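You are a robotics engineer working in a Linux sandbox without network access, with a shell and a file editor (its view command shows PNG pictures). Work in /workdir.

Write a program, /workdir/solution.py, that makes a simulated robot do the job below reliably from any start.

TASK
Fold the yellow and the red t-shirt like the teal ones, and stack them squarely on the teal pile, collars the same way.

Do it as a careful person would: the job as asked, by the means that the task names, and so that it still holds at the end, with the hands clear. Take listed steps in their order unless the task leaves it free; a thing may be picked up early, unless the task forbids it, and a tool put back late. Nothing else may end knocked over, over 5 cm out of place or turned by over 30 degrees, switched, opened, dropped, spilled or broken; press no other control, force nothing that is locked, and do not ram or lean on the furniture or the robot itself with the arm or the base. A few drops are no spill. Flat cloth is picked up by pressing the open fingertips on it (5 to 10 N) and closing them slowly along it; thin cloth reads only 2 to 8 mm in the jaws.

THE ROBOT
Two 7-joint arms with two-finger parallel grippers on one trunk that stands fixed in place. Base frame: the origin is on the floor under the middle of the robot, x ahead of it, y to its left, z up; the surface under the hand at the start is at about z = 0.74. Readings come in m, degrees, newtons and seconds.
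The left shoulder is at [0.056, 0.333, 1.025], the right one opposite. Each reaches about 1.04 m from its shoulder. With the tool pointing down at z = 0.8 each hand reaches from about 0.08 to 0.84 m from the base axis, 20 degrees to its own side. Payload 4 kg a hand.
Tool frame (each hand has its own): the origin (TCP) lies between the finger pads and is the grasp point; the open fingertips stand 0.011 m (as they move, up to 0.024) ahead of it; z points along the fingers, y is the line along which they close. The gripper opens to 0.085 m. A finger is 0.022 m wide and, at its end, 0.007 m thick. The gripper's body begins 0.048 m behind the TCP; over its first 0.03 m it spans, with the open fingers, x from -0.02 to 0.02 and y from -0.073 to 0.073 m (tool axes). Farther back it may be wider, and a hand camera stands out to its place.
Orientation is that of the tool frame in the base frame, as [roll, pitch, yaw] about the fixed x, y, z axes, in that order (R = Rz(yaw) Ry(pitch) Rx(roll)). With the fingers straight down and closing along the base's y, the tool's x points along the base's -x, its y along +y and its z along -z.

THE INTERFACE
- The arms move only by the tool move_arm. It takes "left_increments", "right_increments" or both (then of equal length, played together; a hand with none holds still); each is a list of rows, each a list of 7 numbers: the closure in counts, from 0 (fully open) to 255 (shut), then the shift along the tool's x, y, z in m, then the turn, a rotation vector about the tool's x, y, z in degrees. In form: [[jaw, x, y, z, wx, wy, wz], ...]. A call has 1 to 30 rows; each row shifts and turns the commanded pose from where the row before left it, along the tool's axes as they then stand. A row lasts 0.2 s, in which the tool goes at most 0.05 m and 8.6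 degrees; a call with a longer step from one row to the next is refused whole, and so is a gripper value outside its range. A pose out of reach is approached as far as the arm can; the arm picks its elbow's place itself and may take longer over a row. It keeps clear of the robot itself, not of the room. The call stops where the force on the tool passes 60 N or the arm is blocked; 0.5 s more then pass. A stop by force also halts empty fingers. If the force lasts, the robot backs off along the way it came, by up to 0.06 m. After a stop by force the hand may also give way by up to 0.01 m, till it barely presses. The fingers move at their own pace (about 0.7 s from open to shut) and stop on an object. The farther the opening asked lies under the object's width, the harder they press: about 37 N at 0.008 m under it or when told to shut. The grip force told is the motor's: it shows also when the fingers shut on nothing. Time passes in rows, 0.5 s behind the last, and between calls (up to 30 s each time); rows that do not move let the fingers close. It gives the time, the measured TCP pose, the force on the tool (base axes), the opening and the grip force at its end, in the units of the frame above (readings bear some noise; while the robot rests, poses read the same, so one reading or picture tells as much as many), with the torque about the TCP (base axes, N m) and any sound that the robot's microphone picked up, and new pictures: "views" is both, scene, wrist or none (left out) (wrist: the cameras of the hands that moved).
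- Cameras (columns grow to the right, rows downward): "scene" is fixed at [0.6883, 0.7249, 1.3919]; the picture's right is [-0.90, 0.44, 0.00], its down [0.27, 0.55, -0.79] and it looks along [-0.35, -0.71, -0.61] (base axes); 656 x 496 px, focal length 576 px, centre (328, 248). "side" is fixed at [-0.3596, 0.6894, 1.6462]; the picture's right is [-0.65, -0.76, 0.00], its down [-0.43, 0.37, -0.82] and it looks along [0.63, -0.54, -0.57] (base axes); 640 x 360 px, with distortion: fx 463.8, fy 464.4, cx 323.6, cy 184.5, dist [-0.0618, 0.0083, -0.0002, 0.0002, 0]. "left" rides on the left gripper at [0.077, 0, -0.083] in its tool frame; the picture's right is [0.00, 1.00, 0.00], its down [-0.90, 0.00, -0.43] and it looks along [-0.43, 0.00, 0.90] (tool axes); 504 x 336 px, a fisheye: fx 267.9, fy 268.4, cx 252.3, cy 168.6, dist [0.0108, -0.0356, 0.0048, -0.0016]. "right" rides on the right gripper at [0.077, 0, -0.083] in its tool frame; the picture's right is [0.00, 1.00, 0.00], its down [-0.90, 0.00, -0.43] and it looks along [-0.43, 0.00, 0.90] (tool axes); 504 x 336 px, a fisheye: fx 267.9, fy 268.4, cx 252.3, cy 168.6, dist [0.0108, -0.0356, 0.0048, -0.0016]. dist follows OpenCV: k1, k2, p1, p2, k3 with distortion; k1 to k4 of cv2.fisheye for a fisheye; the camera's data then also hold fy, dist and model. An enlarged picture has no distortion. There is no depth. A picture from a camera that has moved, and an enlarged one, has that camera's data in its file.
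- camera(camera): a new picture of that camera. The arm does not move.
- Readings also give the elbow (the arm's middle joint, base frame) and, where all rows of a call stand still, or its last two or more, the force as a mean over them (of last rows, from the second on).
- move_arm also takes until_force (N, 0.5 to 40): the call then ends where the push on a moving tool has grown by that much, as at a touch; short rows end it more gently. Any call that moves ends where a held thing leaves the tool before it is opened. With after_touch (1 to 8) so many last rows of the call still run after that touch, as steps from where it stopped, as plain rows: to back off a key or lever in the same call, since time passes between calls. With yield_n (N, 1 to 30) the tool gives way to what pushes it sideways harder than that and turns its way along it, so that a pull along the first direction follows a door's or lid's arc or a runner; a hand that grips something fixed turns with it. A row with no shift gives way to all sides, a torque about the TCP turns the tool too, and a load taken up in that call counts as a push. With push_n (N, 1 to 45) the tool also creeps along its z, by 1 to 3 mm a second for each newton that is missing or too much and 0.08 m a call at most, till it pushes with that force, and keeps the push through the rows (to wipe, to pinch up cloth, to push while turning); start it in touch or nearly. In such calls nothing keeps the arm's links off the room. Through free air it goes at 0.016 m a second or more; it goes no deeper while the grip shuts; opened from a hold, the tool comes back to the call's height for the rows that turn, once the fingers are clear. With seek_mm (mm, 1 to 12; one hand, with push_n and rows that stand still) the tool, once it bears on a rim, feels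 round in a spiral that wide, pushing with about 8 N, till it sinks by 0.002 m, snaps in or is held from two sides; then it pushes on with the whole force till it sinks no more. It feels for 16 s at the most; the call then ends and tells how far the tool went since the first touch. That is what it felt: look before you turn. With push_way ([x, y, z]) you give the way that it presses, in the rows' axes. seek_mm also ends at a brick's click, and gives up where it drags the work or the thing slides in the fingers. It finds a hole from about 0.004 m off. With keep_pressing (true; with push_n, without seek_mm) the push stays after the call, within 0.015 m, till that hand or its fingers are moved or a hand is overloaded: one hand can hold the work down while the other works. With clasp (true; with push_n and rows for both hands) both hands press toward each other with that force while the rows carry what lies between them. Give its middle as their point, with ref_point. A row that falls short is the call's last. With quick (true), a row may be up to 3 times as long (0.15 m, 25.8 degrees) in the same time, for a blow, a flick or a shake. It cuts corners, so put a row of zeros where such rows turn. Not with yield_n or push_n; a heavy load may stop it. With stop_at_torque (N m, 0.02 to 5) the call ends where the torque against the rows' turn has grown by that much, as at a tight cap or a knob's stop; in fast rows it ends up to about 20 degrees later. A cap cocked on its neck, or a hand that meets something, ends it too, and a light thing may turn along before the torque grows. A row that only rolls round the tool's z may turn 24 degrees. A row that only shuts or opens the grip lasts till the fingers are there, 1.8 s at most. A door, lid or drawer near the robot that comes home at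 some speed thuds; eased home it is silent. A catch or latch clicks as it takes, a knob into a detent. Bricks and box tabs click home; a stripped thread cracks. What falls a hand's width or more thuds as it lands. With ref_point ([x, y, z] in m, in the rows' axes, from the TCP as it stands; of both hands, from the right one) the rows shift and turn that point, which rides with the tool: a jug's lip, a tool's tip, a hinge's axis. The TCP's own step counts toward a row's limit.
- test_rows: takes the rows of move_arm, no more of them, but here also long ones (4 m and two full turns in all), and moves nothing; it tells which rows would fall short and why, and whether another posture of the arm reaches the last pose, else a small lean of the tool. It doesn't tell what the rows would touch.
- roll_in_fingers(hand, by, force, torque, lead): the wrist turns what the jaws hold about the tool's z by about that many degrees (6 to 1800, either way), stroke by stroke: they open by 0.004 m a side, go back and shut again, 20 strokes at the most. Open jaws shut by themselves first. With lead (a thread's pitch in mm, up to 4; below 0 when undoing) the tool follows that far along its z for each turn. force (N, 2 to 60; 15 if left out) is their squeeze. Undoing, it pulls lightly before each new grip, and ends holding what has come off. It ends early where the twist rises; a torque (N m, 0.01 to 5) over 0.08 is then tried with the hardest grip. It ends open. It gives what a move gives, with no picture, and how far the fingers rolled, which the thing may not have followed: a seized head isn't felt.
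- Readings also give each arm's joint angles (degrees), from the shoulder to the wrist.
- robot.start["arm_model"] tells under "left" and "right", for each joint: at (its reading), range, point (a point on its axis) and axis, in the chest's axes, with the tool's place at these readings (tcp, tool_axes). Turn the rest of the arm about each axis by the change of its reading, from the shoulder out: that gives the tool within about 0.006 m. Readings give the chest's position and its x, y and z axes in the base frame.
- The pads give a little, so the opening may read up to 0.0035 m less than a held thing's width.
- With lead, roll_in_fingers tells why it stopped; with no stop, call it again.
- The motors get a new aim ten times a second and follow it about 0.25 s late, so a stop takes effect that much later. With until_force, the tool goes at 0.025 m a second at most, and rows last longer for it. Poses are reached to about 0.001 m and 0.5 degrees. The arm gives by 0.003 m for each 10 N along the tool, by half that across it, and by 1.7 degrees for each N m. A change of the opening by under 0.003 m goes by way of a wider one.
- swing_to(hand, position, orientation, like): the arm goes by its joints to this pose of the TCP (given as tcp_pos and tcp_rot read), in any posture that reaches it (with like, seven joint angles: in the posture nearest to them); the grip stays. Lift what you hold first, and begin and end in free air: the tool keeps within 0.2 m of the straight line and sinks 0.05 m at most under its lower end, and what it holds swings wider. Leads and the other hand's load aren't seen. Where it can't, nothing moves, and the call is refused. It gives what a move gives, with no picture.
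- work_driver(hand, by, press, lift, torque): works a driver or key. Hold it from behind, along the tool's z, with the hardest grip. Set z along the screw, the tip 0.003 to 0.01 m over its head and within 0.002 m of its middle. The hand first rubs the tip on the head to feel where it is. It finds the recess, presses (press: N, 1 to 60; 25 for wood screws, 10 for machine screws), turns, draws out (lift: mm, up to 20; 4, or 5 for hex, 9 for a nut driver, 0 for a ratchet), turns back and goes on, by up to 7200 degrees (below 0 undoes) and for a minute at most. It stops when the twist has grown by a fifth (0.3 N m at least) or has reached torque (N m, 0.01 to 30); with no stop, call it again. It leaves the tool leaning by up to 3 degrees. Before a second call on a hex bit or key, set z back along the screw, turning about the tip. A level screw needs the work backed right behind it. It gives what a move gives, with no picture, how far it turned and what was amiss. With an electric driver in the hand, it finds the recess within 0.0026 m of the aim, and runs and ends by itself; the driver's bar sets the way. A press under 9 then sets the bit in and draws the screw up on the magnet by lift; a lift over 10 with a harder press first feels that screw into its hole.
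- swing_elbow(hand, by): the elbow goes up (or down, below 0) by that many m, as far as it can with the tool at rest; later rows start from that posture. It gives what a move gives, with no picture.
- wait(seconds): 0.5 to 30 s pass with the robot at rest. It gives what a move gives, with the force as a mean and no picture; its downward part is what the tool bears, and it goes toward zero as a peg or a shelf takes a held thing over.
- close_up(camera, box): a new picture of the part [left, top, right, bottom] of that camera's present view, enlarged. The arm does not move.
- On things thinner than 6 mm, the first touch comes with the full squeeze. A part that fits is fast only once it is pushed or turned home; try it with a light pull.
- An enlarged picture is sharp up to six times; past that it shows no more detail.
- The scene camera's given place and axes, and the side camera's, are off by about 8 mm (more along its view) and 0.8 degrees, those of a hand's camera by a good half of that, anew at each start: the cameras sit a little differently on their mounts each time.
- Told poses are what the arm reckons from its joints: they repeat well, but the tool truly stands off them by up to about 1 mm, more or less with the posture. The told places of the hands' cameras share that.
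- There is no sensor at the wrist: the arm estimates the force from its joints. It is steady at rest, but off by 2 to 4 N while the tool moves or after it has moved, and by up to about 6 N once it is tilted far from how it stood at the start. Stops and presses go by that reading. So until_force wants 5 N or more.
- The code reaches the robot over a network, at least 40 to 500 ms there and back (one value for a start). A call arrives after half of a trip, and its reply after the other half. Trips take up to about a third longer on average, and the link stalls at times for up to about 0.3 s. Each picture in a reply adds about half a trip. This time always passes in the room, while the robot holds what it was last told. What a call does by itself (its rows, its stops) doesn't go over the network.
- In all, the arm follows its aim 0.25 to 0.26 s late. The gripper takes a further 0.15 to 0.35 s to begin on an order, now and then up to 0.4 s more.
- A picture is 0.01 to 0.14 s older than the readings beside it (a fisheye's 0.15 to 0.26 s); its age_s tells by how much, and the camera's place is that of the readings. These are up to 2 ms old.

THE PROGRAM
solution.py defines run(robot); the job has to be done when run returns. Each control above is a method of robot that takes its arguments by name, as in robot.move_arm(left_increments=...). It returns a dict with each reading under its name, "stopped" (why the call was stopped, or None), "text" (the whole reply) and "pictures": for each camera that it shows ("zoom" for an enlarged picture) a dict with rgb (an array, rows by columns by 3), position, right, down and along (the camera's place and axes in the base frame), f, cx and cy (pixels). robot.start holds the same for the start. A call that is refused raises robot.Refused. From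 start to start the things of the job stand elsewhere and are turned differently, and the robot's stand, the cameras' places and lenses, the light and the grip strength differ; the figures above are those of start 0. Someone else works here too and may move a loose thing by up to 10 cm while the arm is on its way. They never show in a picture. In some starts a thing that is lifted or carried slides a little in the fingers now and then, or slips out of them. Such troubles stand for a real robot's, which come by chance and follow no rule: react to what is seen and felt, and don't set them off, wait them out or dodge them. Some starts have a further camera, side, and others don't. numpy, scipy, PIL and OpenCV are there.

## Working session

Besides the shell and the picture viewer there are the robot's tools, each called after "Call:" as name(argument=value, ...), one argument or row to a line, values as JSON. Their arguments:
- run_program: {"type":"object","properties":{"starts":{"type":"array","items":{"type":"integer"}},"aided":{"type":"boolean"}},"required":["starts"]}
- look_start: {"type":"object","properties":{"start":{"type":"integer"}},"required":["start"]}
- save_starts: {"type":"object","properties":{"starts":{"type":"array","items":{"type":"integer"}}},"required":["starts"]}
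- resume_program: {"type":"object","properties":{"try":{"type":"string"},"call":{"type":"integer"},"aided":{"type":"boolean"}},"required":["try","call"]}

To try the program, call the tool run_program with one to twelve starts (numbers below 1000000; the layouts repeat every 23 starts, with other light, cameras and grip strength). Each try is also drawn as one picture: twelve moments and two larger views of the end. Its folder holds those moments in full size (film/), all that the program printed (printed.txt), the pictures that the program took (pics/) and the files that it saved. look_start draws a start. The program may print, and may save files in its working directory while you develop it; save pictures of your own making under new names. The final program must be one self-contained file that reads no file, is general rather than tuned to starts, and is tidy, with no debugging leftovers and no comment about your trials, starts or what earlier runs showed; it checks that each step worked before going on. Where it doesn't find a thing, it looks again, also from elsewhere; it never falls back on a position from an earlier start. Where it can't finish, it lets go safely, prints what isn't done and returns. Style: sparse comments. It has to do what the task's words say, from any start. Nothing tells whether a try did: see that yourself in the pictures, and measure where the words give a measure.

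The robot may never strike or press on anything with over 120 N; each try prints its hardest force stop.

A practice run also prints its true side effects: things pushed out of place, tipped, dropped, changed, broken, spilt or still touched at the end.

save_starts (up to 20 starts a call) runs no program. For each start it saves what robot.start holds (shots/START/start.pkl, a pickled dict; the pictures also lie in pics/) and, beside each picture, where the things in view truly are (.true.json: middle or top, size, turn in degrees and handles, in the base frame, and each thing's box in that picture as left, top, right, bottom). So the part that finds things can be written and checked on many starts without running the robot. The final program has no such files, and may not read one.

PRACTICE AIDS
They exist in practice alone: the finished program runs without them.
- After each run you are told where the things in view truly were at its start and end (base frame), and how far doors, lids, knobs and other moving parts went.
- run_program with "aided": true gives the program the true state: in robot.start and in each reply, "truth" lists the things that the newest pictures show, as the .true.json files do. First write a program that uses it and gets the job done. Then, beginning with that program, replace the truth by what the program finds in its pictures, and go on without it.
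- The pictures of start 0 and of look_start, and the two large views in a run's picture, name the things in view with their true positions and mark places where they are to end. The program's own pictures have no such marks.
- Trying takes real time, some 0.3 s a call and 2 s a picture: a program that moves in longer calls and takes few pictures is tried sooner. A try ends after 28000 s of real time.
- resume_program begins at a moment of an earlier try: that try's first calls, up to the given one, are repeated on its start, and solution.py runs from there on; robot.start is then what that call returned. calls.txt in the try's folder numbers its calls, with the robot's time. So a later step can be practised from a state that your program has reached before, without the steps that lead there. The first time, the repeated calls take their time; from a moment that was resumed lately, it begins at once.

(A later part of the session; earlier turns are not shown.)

```bash
cd /workdir && cat src/a_arms.py
```

```text
"""Spreads out the yellow and the red t-shirt, folds them and stacks them on the teal pile."""
import contextlib
import itertools

import cv2
import numpy as np
from scipy import ndimage, optimize
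from scipy.spatial.transform import Rotation

HANDS = LEFT, RIGHT = "left", "right"
SIDE = {LEFT: 1, RIGHT: -1}
COLOURS = "yellow", "red"
KEEP = np.nan
OPEN = 0.085
UPPER_ARM, FOREARM, WRIST_TO_TCP, TCP_TO_TIP = 0.42, 0.314, 0.31, 0.024


class Mishap(Exception):
    """A step did not work; the job goes on from a new look."""


def unit(vector):
    return np.asarray(vector, float) / (np.linalg.norm(vector) + 1e-12)


def toward(degrees):
    return np.array([np.cos(np.radians(degrees)), np.sin(np.radians(degrees))])


def bearing(vector):
    return np.degrees(np.arctan2(vector[1], vector[0]))


def across(vector):
    return np.array([-vector[1], vector[0]])


def wrap(degrees, period=360):
    return (degrees + period / 2) % period - period / 2


def way(at=(KEEP, KEEP), height=KEEP, heading=KEEP, lean=(KEEP, KEEP), gap=KEEP):
    """A waypoint: the fingertips' place and height over the table, the side that the camera
    is on, how far and which way the fingers point off the vertical, and their opening."""
    return np.array([*at, height, heading, *lean, gap], float)


def tilt(lean):
    return Rotation.from_rotvec([lean[1], -lean[0], 0], degrees=True)


class Arms:
    """Turns waypoints into rows of move_arm."""

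    def __init__(self, robot):
        self.robot = robot
        self.state = robot.start
        self.table = 0.74
        chest = np.array(self.state["chest position"])
        self.shoulder = {h: chest + robot.start["arm_model"][h]["point"][1] for h in HANDS}
        self.way = {h: way(heading=0, gap=OPEN) for h in HANDS}
        self.pose = {}
        for hand in HANDS:
            self.adopt_reading(hand)

    def reading(self, hand):
        return (np.array(self.state[hand + "_tcp_pos"]),
                Rotation.from_euler("xyz", self.state[hand + "_tcp_rot"], degrees=True))

    def adopt_reading(self, hand):
        place, turn = self.reading(hand)
        along = turn.apply([0, 0, 1])
        lean = unit(along[:2]) * np.degrees(np.arccos(np.clip(-along[2], -1, 1)))
        heading, gap = self.way[hand][[3, 6]]
        heading += wrap(bearing((tilt(lean).inv() * turn).apply([1, 0, 0])) - heading)
        tip = place + self.tip_offset(turn, gap)
        self.way[hand] = way(tip[:2], tip[2] - self.table, heading, lean, gap)
        self.pose[hand] = place, turn

    @staticmethod
    def tip_offset(turn, gap):
        x, y, z = turn.as_matrix().T
        lowest_corner = 0.010 * abs(x[2]) + (gap / 2 + 0.005) * abs(y[2])
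        return z * (TCP_TO_TIP - 0.013 * (gap / OPEN) ** 2.7) - [0, 0, lowest_corner]

    @staticmethod
    def elbow(wrist):
        """The elbow's place from the shoulder: up, and kept back from the other arm and the room."""
        distance, out = min(np.linalg.norm(wrist), 0.73), unit(wrist)
        foot = (UPPER_ARM ** 2 - FOREARM ** 2 + distance ** 2) / (2 * distance)
        up = unit([0, 0, 1] - out * out[2])
        swivel = toward(np.clip(-100 * wrist[1], -15, 15)) @ [up, np.cross(up, out)]
        return out * foot + np.sqrt(UPPER_ARM ** 2 - foot ** 2) * swivel

    def posture(self, hand, place, turn):
        """The joint angles for a pose of the tool."""
        x, _, z = turn.as_matrix().T
        wrist = place - WRIST_TO_TCP * z - self.shoulder[hand]
        elbow = self.elbow(wrist)
        frame, angles = Rotation.identity(), []
        for link, neutral in ((elbow, bearing(wrist)), (wrist - elbow, 0), (z, 0)):
            local = frame.inv().apply(unit(link))
            roll, bend = bearing(local), np.degrees(np.arccos(local[2]))
            if abs(wrap(roll - neutral)) > 90:
                roll, bend = wrap(roll + 180), -bend
            frame = frame * Rotation.from_euler("ZY", [roll, bend], degrees=True)
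            angles += [roll, bend]
        angles.append(bearing(frame.inv().apply(-x)))
        side = SIDE[hand]
        return np.multiply(angles, [-side, 1, side, 1, side, 1, side])

    def strain(self, hand, tip, lean):
        """1 where the arm is overstretched, -1 where it is cramped, else 0."""
        slant = np.radians(np.hypot(*lean))
        along = np.append(unit(lean) * np.sin(slant), -np.cos(slant))
        wrist = tip - (WRIST_TO_TCP + TCP_TO_TIP) * along - self.shoulder[hand]
        if np.linalg.norm(wrist) > 0.715:
            return 1
        if np.linalg.norm(wrist) < 0.275 or np.hypot(*wrist[:2]) < 0.12:
            return -1
        return int(unit(wrist - self.elbow(wrist)) @ along < np.cos(np.radians(108)))

    def reachable_lean(self, hand, at, height, lean=(0, 0)):
        tip, lean = np.append(at, self.table + height), np.array(lean, float)
        outward = self.strain(hand, tip, lean) * unit(at - self.shoulder[hand][:2])
        for extra in np.arange(0, 90, 0.5):
            if not self.strain(hand, tip, lean + extra * outward):
                break
        return lean + extra * outward

    def tool_pose(self, hand, point):
        lean = self.reachable_lean(hand, point[:2], point[2], point[4:6])
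        turn = tilt(lean) * Rotation.from_euler("xz", [180, point[3]], degrees=True)
        return point[:3] + [0, 0, self.table] - self.tip_offset(turn, point[6]), turn

    def rows_to(self, hand, goal, count):
        place, turn = self.pose[hand]
        rows = []
        for point in np.linspace(self.way[hand], goal, count + 1)[1:]:
            new_place, new_turn = self.tool_pose(hand, point)
            rows.append([round(255 * (1 - point[6] / OPEN)), *turn.inv().apply(new_place - place),
                         *(turn.inv() * new_turn).as_rotvec(degrees=True)])
            place, turn = new_place, new_turn
        return np.array(rows, float)

    def completed(self, hand, point):
        return np.where(np.isnan(point), self.way[hand], point)

    def plan(self, step, hands, pace):
        goals = {h: self.completed(h, step.get(h, way())) for h in hands}
        count = max(step.get("rows", 1), *(int(abs(goals[h] - self.way[h])[3] / 30) for h in hands))
        while count < 120:
            rows = {h: self.rows_to(h, goals[h], count) for h in hands}
            both = np.vstack(list(rows.values()))
            excess = max(np.linalg.norm(both[:, 1:4], axis=1).max() / 0.048,
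                         np.linalg.norm(both[:, 4:], axis=1).max() / 8.4) / pace
            if excess <= 1:
                ways = {h: np.linspace(self.way[h], goals[h], count + 1)[1:] for h in hands}
                for hand in hands:
                    self.way[hand], self.pose[hand] = goals[hand], self.tool_pose(hand, goals[hand])
                return [{h: (rows[h][i].tolist(), ways[h][i]) for h in hands} for i in range(count)]
            count = max(count + 1, int(count * min(excess, 2)))
        raise Mishap("no way to the pose")

    def move(self, *steps, **options):
        """Each step maps hands to waypoints, and "rows" to the least number of rows to take."""
        hands = [h for h in HANDS if any(h in step for step in steps)]
        reached = dict(self.way)
        for hand in hands:
            if self.way[hand][2] > 0.1 and self.way[hand][6] > 0:
                self.pose[hand] = self.reading(hand)
        try:
            pace = 2.5 if options.get("quick") else 1
            rows = [row for step in steps for row in self.plan(step, hands, pace)]
            for first in range(0, len(rows), 30):
                call = rows[first:first + 30]
                increments = {h + "_increments": [row[h][0] for row in call] for h in hands}
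                self.state = self.robot.move_arm(**increments, **options)
                for hand in hands:
                    reached[hand] = way(heading=call[len(call) // 2][hand][1][3], gap=call[-1][hand][1][6])
                if self.state["stopped"]:
                    raise Mishap(self.state["stopped"])
            if any(np.linalg.norm(self.pose[h][0] - self.state[h + "_tcp_pos"]) > 0.02 for h in hands):
                raise Mishap("the arm fell short")
        except (Mishap, self.robot.Refused) as trouble:
            self.way = reached
            for hand in hands:
                self.adopt_reading(hand)
            if "until_force" not in options:
                raise Mishap(str(trouble)) from None

    def swing(self, goals):
        """Goes to waypoints by the joints, which also sets the elbows."""
        waiting = dict(goals)
        for hand in 2 * list(goals):
            if hand not in waiting:
                continue
            goal = np.append(goals[hand][:6], self.way[hand][6])
            place, turn = self.tool_pose(hand, goal)
            try:
                self.state = self.robot.swing_to(
                    hand=hand, position=place.tolist(), orientation=turn.as_euler("xyz", degrees=True).tolist(),
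                    like=self.posture(hand, place, turn).tolist())
            except self.robot.Refused:
                continue
            self.way[hand] = goal
            self.adopt_reading(hand)
            if not self.state["stopped"]:
                self.way[hand] = goal
                del waiting[hand]
        return not waiting

    def travel(self, goals):
        """Takes empty hands through free air; a hand without a goal stands aside."""
        for hand, other in (HANDS, HANDS[::-1]):
            if hand not in goals:
                aside = SIDE[hand] * max(0.33, SIDE[hand] * goals[other][1] + 0.38)
                goals = {hand: way((0.47, aside), 0.28, 0, (0, 0)), **goals}
        goals = {h: self.completed(h, goal) for h, goal in goals.items()}
        self.swing({h: goal for h, goal in goals.items()
                    if abs(self.posture(h, *self.tool_pose(h, goal)) - self.state[h + "_joint angles"]).max() > 15})
        self.move(goals)

    def raise_elbow(self, hand):
        try:
            self.state = self.robot.swing_elbow(hand=hand, by=0.2)
        except self.robot.Refused:
            pass

    def at(self, hand):
        return self.way[hand][:2].copy()

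    def holds(self, hand, least=0.001):
        return self.state[hand + "_gripper_width"] > least

    def heading_for(self, hand, at, goal, closing, turn=0, away=(0, 0)):
        """Of the two headings that close the fingers along a line, the one that suits the wrist."""
        first, last = (bearing(place - self.shoulder[hand][:2]) for place in (at, goal))
        nearest = first + wrap(bearing(closing) + 90 - first, 180)

        def cost(heading):
            twist = max(abs(heading - first), abs(heading + turn - last))
            return twist + 10 * max(twist - 125, 0) - 100 * toward(heading) @ away

        return min(nearest + np.array([-180, 0, 180]), key=cost)
```

```bash
cd /workdir && cat src/b_eyes.py src/c_shapes.py
```

```text
PIXEL = 0.001


def project(picture, points):
    ray = points - np.float32(picture["position"])
    x, y, z = (ray @ np.float32(picture[axis]) for axis in ("right", "down", "along"))
    if picture.get("model") == "fisheye":
        radius = np.hypot(x, y) + 1e-9
        angle = np.minimum(np.arctan2(radius, z), 1.4)
        scale = angle * np.polyval([*picture["dist"][::-1], 1], angle ** 2) / radius
    else:
        scale = 1 / np.maximum(z, 1e-3)
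    columns = picture["cx"] + picture["f"] * x * scale
    rows = picture["cy"] + picture.get("fy", picture["f"]) * y * scale
    return np.float32(columns), np.float32(rows)


class View:
    """A picture laid out on a level plane: rows run along the base's x, columns along its y."""

    def __init__(self, picture, low, high, level, table_tint=None, pixel=PIXEL):
        self.low, self.pixel = np.array(low, float), pixel
        x, y = np.float32(np.mgrid[low[0]:high[0]:pixel, low[1]:high[1]:pixel])
        columns, rows = project(picture, np.dstack([x, y, np.full_like(x, level)]))
        self.rgb = cv2.remap(picture["rgb"], columns, rows, cv2.INTER_CUBIC)
        self.seen = self.rgb.any(axis=2)
        log = np.log(cv2.GaussianBlur(np.float32(self.rgb), (0, 0), 1.2) + 6)
        tint = log[..., :2] - log[..., 1:]
        sample = tint[::4, ::4][self.seen[::4, ::4]]
        if table_tint is not None:
            sample = np.vstack([sample[np.linalg.norm(sample - table_tint, axis=1) < 0.15], table_tint])
        self.table_tint = np.float32(np.median(sample, axis=0))
        # Glare and shade change the table's warmth but hardly its hue.
        self.hue = (tint - self.table_tint) @ np.float32([-0.62, 0.78])
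        self.warmth = (tint - self.table_tint) @ np.float32([0.78, 0.62])

    def likeness(self, colour):
        if isinstance(colour, tuple):
            return np.max([self.likeness(one) for one in colour], axis=0)
        if colour == "yellow":
            return np.where(self.warmth > -0.25, self.hue / 0.44, 0)
        if colour == "red":
            return np.where(self.warmth > -0.12, self.hue / -0.32, 0)
        return np.minimum(self.warmth / -0.7, self.hue / 0.28)

    def find(self, colour):
        likeness = self.likeness(colour)
        mask = cv2.morphologyEx(np.uint8((likeness > 0.5) & self.seen), cv2.MORPH_OPEN, np.ones((3, 3)))
        labels, _ = ndimage.label(cv2.morphologyEx(mask, cv2.MORPH_CLOSE, np.ones((5, 5))))
        sizes = np.bincount(labels[(likeness > 0.7) & (labels > 0)], minlength=1)
        if sizes.max() * self.pixel ** 2 < 0.004:
            return None
        return Patch(self, colour, ndimage.binary_fill_holes(labels == sizes.argmax()))

    def sample(self, image, points):
        cells = np.moveaxis((np.asarray(points) - self.low) / self.pixel, -1, 0)
        return ndimage.map_coordinates(image, cells, output=np.float32, order=1, mode="nearest")


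class Patch:
    """The silhouette of a piece of cloth."""

    def __init__(self, view, colour, mask):
        self.view, self.colour, self.mask = view, colour, mask
        contour = max(cv2.findContours(np.uint8(mask), cv2.RETR_EXTERNAL, cv2.CHAIN_APPROX_NONE)[0], key=len)
        outline = view.low + contour[:, 0, ::-1] * view.pixel
        self.outline = ndimage.gaussian_filter1d(outline, 2, axis=0, mode="wrap")
        self.points = view.low + np.argwhere(mask[::2, ::2]) * 2 * view.pixel
        self.centre = self.points.mean(axis=0)
        self.area = mask.sum() * view.pixel ** 2
        self.low, self.high = self.outline.min(axis=0), self.outline.max(axis=0)
        self.whole = not (mask & ~ndimage.binary_erosion(view.seen | mask, iterations=4)).any()
        inside, outside = (cv2.distanceTransform(np.uint8(m), cv2.DIST_L2, 5) for m in (mask, ~mask))
        self.depths = (inside - outside) * view.pixel

    def depth(self, points):
        return self.view.sample(self.depths, points)

    def shows_print(self):
        brightness = self.view.rgb.max(axis=2)
        foreign = self.mask & (self.view.likeness(self.colour) < 0.2) & (brightness < 250)
        foreign &= brightness > 0.6 * np.median(brightness[self.mask])
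        return ndimage.binary_opening(foreign, iterations=3).sum() * self.view.pixel ** 2 > 0.0004

    def extreme(self, direction):
        return self.outline[np.argmax(self.outline @ direction)]

    def diameter(self):
        ends = [(self.extreme(toward(a)), self.extreme(-toward(a))) for a in range(0, 180, 3)]
        return max(ends, key=lambda pair: np.linalg.norm(pair[0] - pair[1]))

    def far_corners(self, first, second):
        """The two points that make the largest quadrilateral with two given ones."""
        out = unit(across(second - first))
        out *= np.sign(out @ (self.centre - first))
        corners = [self.extreme(out + unit(first - second)), self.extreme(out + unit(second - first))]
        for _, (i, start) in itertools.product(range(4), enumerate((first, second))):
            normal = across(corners[1 - i] - start)
            corners[i] = self.extreme(normal * np.sign(normal @ (2 * start - first - second)))
        return corners

    def grip(self, point):
        """A point of the outline with the direction that leads from it into the cloth."""
        around = self.points[np.linalg.norm(self.points - point, axis=1) < 0.045]
        return point, unit(around.mean(axis=0) - point)


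class Eyes:
    """Looks at the table from above with the hands' cameras."""

    def __init__(self, robot, arms):
        self.robot, self.arms = robot, arms
        self.offset = {h: np.zeros(2) for h in HANDS}
        self.middle = (arms.at(LEFT) + arms.at(RIGHT)) / 2
        self.tint = {h: View(robot.start["pictures"][h], self.middle - 0.15, self.middle + 0.15,
                             arms.table).table_tint for h in HANDS}

    def view(self, hand, picture, low, high, height, pixel=PIXEL):
        shift = self.offset[hand] @ [picture["right"], picture["down"]]
        picture = {**picture, "position": picture["position"] + shift}
        DEV.view(hand, picture, low, high, self.arms.table + height, self.tint[hand], pixel)  # DEV
        return View(picture, low, high, self.arms.table + height, self.tint[hand], pixel)

    def hover(self, hand, over, heading=0, height=0.48):
        """Holds the camera over a place, looking down."""
        goal = way(over - 0.03 * toward(heading), height, heading, 26 * toward(heading), OPEN)
        self.arms.travel({hand: goal})

    def wide_view(self, hand):
        picture = self.robot.camera(camera=hand)["pictures"][hand]
        y = picture["position"][1]
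        return picture, self.view(hand, picture, (0.1, y - 0.8), (1.1, y + 0.8), 0.025, 0.003)

    def search(self, colour):
        for forward, hand in itertools.product((0, 0.17, -0.12), (RIGHT, LEFT)):
            self.hover(hand, self.middle + [forward, 0.2 * SIDE[hand]])
            patch = self.wide_view(hand)[1].find(colour)
            if patch:
                return patch
        raise Mishap(f"nothing {colour} is in sight")

    def calibrate(self, hand, colour, over):
        """A thing must lie at the same place when the camera is turned half round."""
        centres, axes = [], []
        for heading in (-90 * SIDE[hand], 90 * SIDE[hand]):
            self.hover(hand, over, heading + bearing(over - self.arms.shoulder[hand][:2]), 0.42)
            picture, view = self.wide_view(hand)
            patch = view.find(colour)
            if not patch or not patch.whole:
                return False
            centres.append(patch.centre)
            axes.append(np.array([picture["right"], picture["down"]])[:, :2].T)
        offset = np.linalg.solve(axes[0] - axes[1], centres[1] - centres[0])
        DEV.say("calib", hand, offset)  # DEV
        if np.linalg.norm(offset) > 0.02:
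            return False
        self.offset[hand] += offset
        return True

    def close_view(self, hand, low, high, height):
        y = (low[1] + high[1]) / 2
        self.hover(hand, np.array([low[0] + 0.07, y]))
        lens = self.robot.start["pictures"][hand]
        box = [lens["cx"] - 0.52 * lens["f"], 0, lens["cx"] + 0.52 * lens["f"], lens["cy"] + 0.3 * lens["f"]]
        picture = self.robot.close_up(camera=hand, box=[int(b) for b in box])["pictures"]["zoom"]
        return self.view(hand, picture, (low[0] - 0.08, y - 0.34), (low[0] + 0.56, y + 0.34), height)

    def look(self, colour, low, high, hand=None, height=0.005):
        """The silhouette of the cloth that is expected between two corners."""
        patch = None
        for _ in range(3):
            far_left = (low[1] + high[1]) / 2 > self.middle[1] + 0.12
            patch = self.close_view(hand or (LEFT if far_left else RIGHT), low, high, height).find(colour)
            if patch and patch.whole and patch.low[0] > low[0] - 0.05:
                break
            patch = patch or self.search(colour)
            low, high = patch.low, patch.high
        return patch


# Half the outline of a flat t-shirt: distance from the hem, distance from the middle line.
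HEM_CORNER, ARMPIT, CUFF, SLEEVE_TIP = (0, 0.154), (0.265, 0.154), (0.256, 0.193), (0.34, 0.235)
SHOULDER, COLLAR_TIP = (0.397, 0.135), (0.432, 0.052)
HALF_OUTLINE = np.array([(0, 0), HEM_CORNER, ARMPIT, CUFF, SLEEVE_TIP, SHOULDER, (0.419, 0.068),
                         COLLAR_TIP, (0.422, 0.03), (0.42, 0)])
OUTLINE = np.vstack([HALF_OUTLINE, HALF_OUTLINE[::-1] * [1, -1]])


def trace(corners, step=0.006):
    corners = np.array(corners)
    return np.vstack([np.linspace(a, b, int(np.linalg.norm(b - a) / step) + 1, endpoint=False)
                      for a, b in zip(corners, corners[1:])])


class Frame:
    """Axes on the table: along a shirt toward its collar, and to the side."""

    def __init__(self, origin, angle):
        self.origin, self.angle = np.array(origin), wrap(angle)
        self.along = toward(angle)
        self.side = across(self.along)

    def place(self, points):
        return self.origin + np.asarray(points) @ [self.along, self.side]

    def local(self, points):
        return (points - self.origin) @ np.array([self.along, self.side]).T


class Cloth(Frame):
    """A silhouette measured in such axes."""

    def __init__(self, patch, origin, angle):
        super().__init__(origin, angle)
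        self.patch, self.colour, self.outline = patch, patch.colour, self.local(patch.outline)

    def hem_corner(self, sign):
        return self.outline[np.argmax(self.outline @ [-1.2, sign])]

    def sleeve_tip(self, sign):
        return self.outline[np.argmax(self.outline @ [0.3, sign])]

    def edge(self, sign, lengths):
        """How far the cloth reaches to one side, at these distances from the hem."""
        close = abs(np.subtract.outer(lengths, self.outline[:, 0])) < 0.008
        return np.where(close, sign * self.outline[:, 1], 0).max(axis=-1)

    def end(self, sign, offsets):
        """How far along the cloth ends, at the collar (1) or opposite (-1), at these distances from the middle."""
        close = abs(np.subtract.outer(offsets, self.outline[:, 1])) < 0.002
        return sign * np.where(close, sign * self.outline[:, 0], -0.1).max(axis=-1)

    def collar(self):
        """How far to the side of the middle line the neckline lies."""
        offsets, shifts = np.arange(-0.07, 0.071, 0.004), np.arange(-0.04, 0.041, 0.002)
        neckline = np.interp(abs(offsets), *HALF_OUTLINE[:4:-1, ::-1].T)
        gaps = self.end(1, np.add.outer(shifts, offsets)) - neckline
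        gaps -= np.median(gaps, axis=1, keepdims=True)
        return shifts[np.argmin(np.minimum(abs(gaps), 0.008).sum(axis=1))]


class Shirt(Cloth):
    """The flat outline where it agrees best with a silhouette; sides that are folded in are left out."""

    def __init__(self, patch, expected=None, folded=()):
        guess = np.append(expected.origin, expected.angle) if expected else self.rough_fit(patch)
        outline = trace(OUTLINE)
        for sign in folded:
            outline = outline[sign * outline[:, 1] < 0.07]

        def misfit(change):
            x, y, angle = guess + change * [0.01, 0.01, 3]
            depth = patch.depth(Frame((x, y), angle).place(outline))
            return -np.mean(1 / (1 + (depth / 0.009) ** 2))

        best = optimize.minimize(misfit, np.zeros(3), method="Nelder-Mead",
                                 options={"initial_simplex": np.eye(4, 3) - 0.25, "xatol": 0.03})
        x, y, angle = guess + best.x * [0.01, 0.01, 3]
        super().__init__(patch, (x, y), angle)
        body = np.mgrid[0.005:0.4:0.01, -0.145:0.15:0.01].reshape(2, -1).T
        self.cover = np.mean(self.depth(body) > 0)
        polygon = np.float32(OUTLINE)
        self.spill = np.mean([cv2.pointPolygonTest(polygon, tuple(p), True) < -0.015
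                              for p in self.local(patch.points[::29])])

    @staticmethod
    def rough_fit(patch, cell=0.005, size=141):
        middle = np.array([0.22, 0])
        cloth = np.zeros((size + 60, size + 60), np.float32)
        cells = np.int32(np.round((patch.points - patch.centre) / cell)) + len(cloth) // 2
        cloth[tuple(np.clip(cells, 0, len(cloth) - 1).T)] = 1
        fits = []
        for angle in range(0, 360, 4):
            shape = np.zeros((size, size), np.uint8)
            corners = Frame((0, 0), angle).place(OUTLINE - middle) / cell + size // 2
            cv2.fillPoly(shape, [np.int32(np.round(corners[:, ::-1]))], 1)
            shape = np.float32(shape)
            scores = cv2.matchTemplate(cloth, 1.1 * shape - cv2.GaussianBlur(shape, (0, 0), 3), cv2.TM_CCORR)
            shift = np.array(np.unravel_index(scores.argmax(), scores.shape)) - 30
            fits.append((scores.max(), *(patch.centre + shift * cell - middle[0] * toward(angle)), angle))
        return np.array(max(fits)[1:])

    def depth(self, points):
        return self.patch.depth(self.place(points))

    def support(self, *corners, sign=1, slack=0.013):
        """The share of a stretch of the outline that the cloth's edge follows."""
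        return np.mean(abs(self.depth(trace(corners) * [1, sign])) < slack)

    def shoulder(self, sign):
        lengths = np.arange(0.3, 0.42, 0.002)
        covered = self.depth(np.c_[lengths, np.full_like(lengths, sign * SHOULDER[1])]) > 0
        return np.array([lengths[covered].max(initial=0.3), sign * SHOULDER[1]])

    def side_support(self, sign):
        return np.array([self.support(*ends, sign=sign) for ends in
                         ((SHOULDER, COLLAR_TIP), ((0, 0), HEM_CORNER), (HEM_CORNER, (0.22, HEM_CORNER[1])))])

    def side_is_open(self, sign):
        return (self.cover > 0.85 and self.spill < 0.04 and self.support(SHOULDER, COLLAR_TIP, sign=sign, slack=0.02) > 0.8
                and np.linalg.norm(self.hem_corner(sign) * [1, sign] - HEM_CORNER) < 0.035)

    def misfit(self, sign):
        """How far the cloth's edge strays from the flat outline, leaving out the other side's sleeve."""
        body = ((0.407, 0.105), COLLAR_TIP), ((0, 0), (0, 0.14)), ((0.01, ARMPIT[1]), (0.2, ARMPIT[1]))
        stretches = [trace(ends) * [1, side] for ends in body for side in (1, -1)]
        stretches.append(trace((CUFF, SLEEVE_TIP, SHOULDER)) * [1, sign])
        return np.sqrt(np.mean([np.mean(self.depth(stretch) ** 2) for stretch in stretches]))

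    def is_ready(self, sign, leniency):
        """Face down and flat, with so little of the other sleeve tucked under that it will fold in whole."""
        tuck = self.edge(-sign, 0.33) + sign * self.collar()
        return (self.misfit(sign) < 0.0078 + 0.003 * leniency and tuck > 0.166 - 0.03 * leniency
                and not self.patch.shows_print())


class Box(Cloth):
    """The rectangle round folded cloth, with the origin in the middle of the end without the collar."""

    def __init__(self, patch, angle=None):
        steps = np.roll(patch.outline, 20, axis=0) - patch.outline
        square = np.degrees(np.angle(np.sum((steps @ [1, 1j]) ** 4))) / 4
        if angle is None:
            square += 90 * (np.ptp(patch.outline @ toward(square)) < np.ptp(patch.outline @ toward(square + 90)))
            lengths = patch.points @ toward(square)
            blunt_ahead = np.sum(lengths > lengths.max() - 0.015) > np.sum(lengths < lengths.min() + 0.015)
            angle = square + 180 * blunt_ahead
        frame = Frame(patch.centre, angle + wrap(square - angle, 90))
        points = frame.local(patch.points)
        # Stretching the inner quantiles gives the sides without what sticks out.
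        low, high = np.percentile(points, [5, 95], axis=0)
        back, right = low - (high - low) / 18
        self.width = (high - low)[1] / 0.9
        self.length = points[:, 0].max() - back
        super().__init__(patch, frame.place((back, right + self.width / 2)), frame.angle)
        self.centre = self.place((self.length / 2, 0))
        self.overhang = max(abs(self.outline[:, 1]).max() - self.width / 2, -self.outline[:, 0].min())
```

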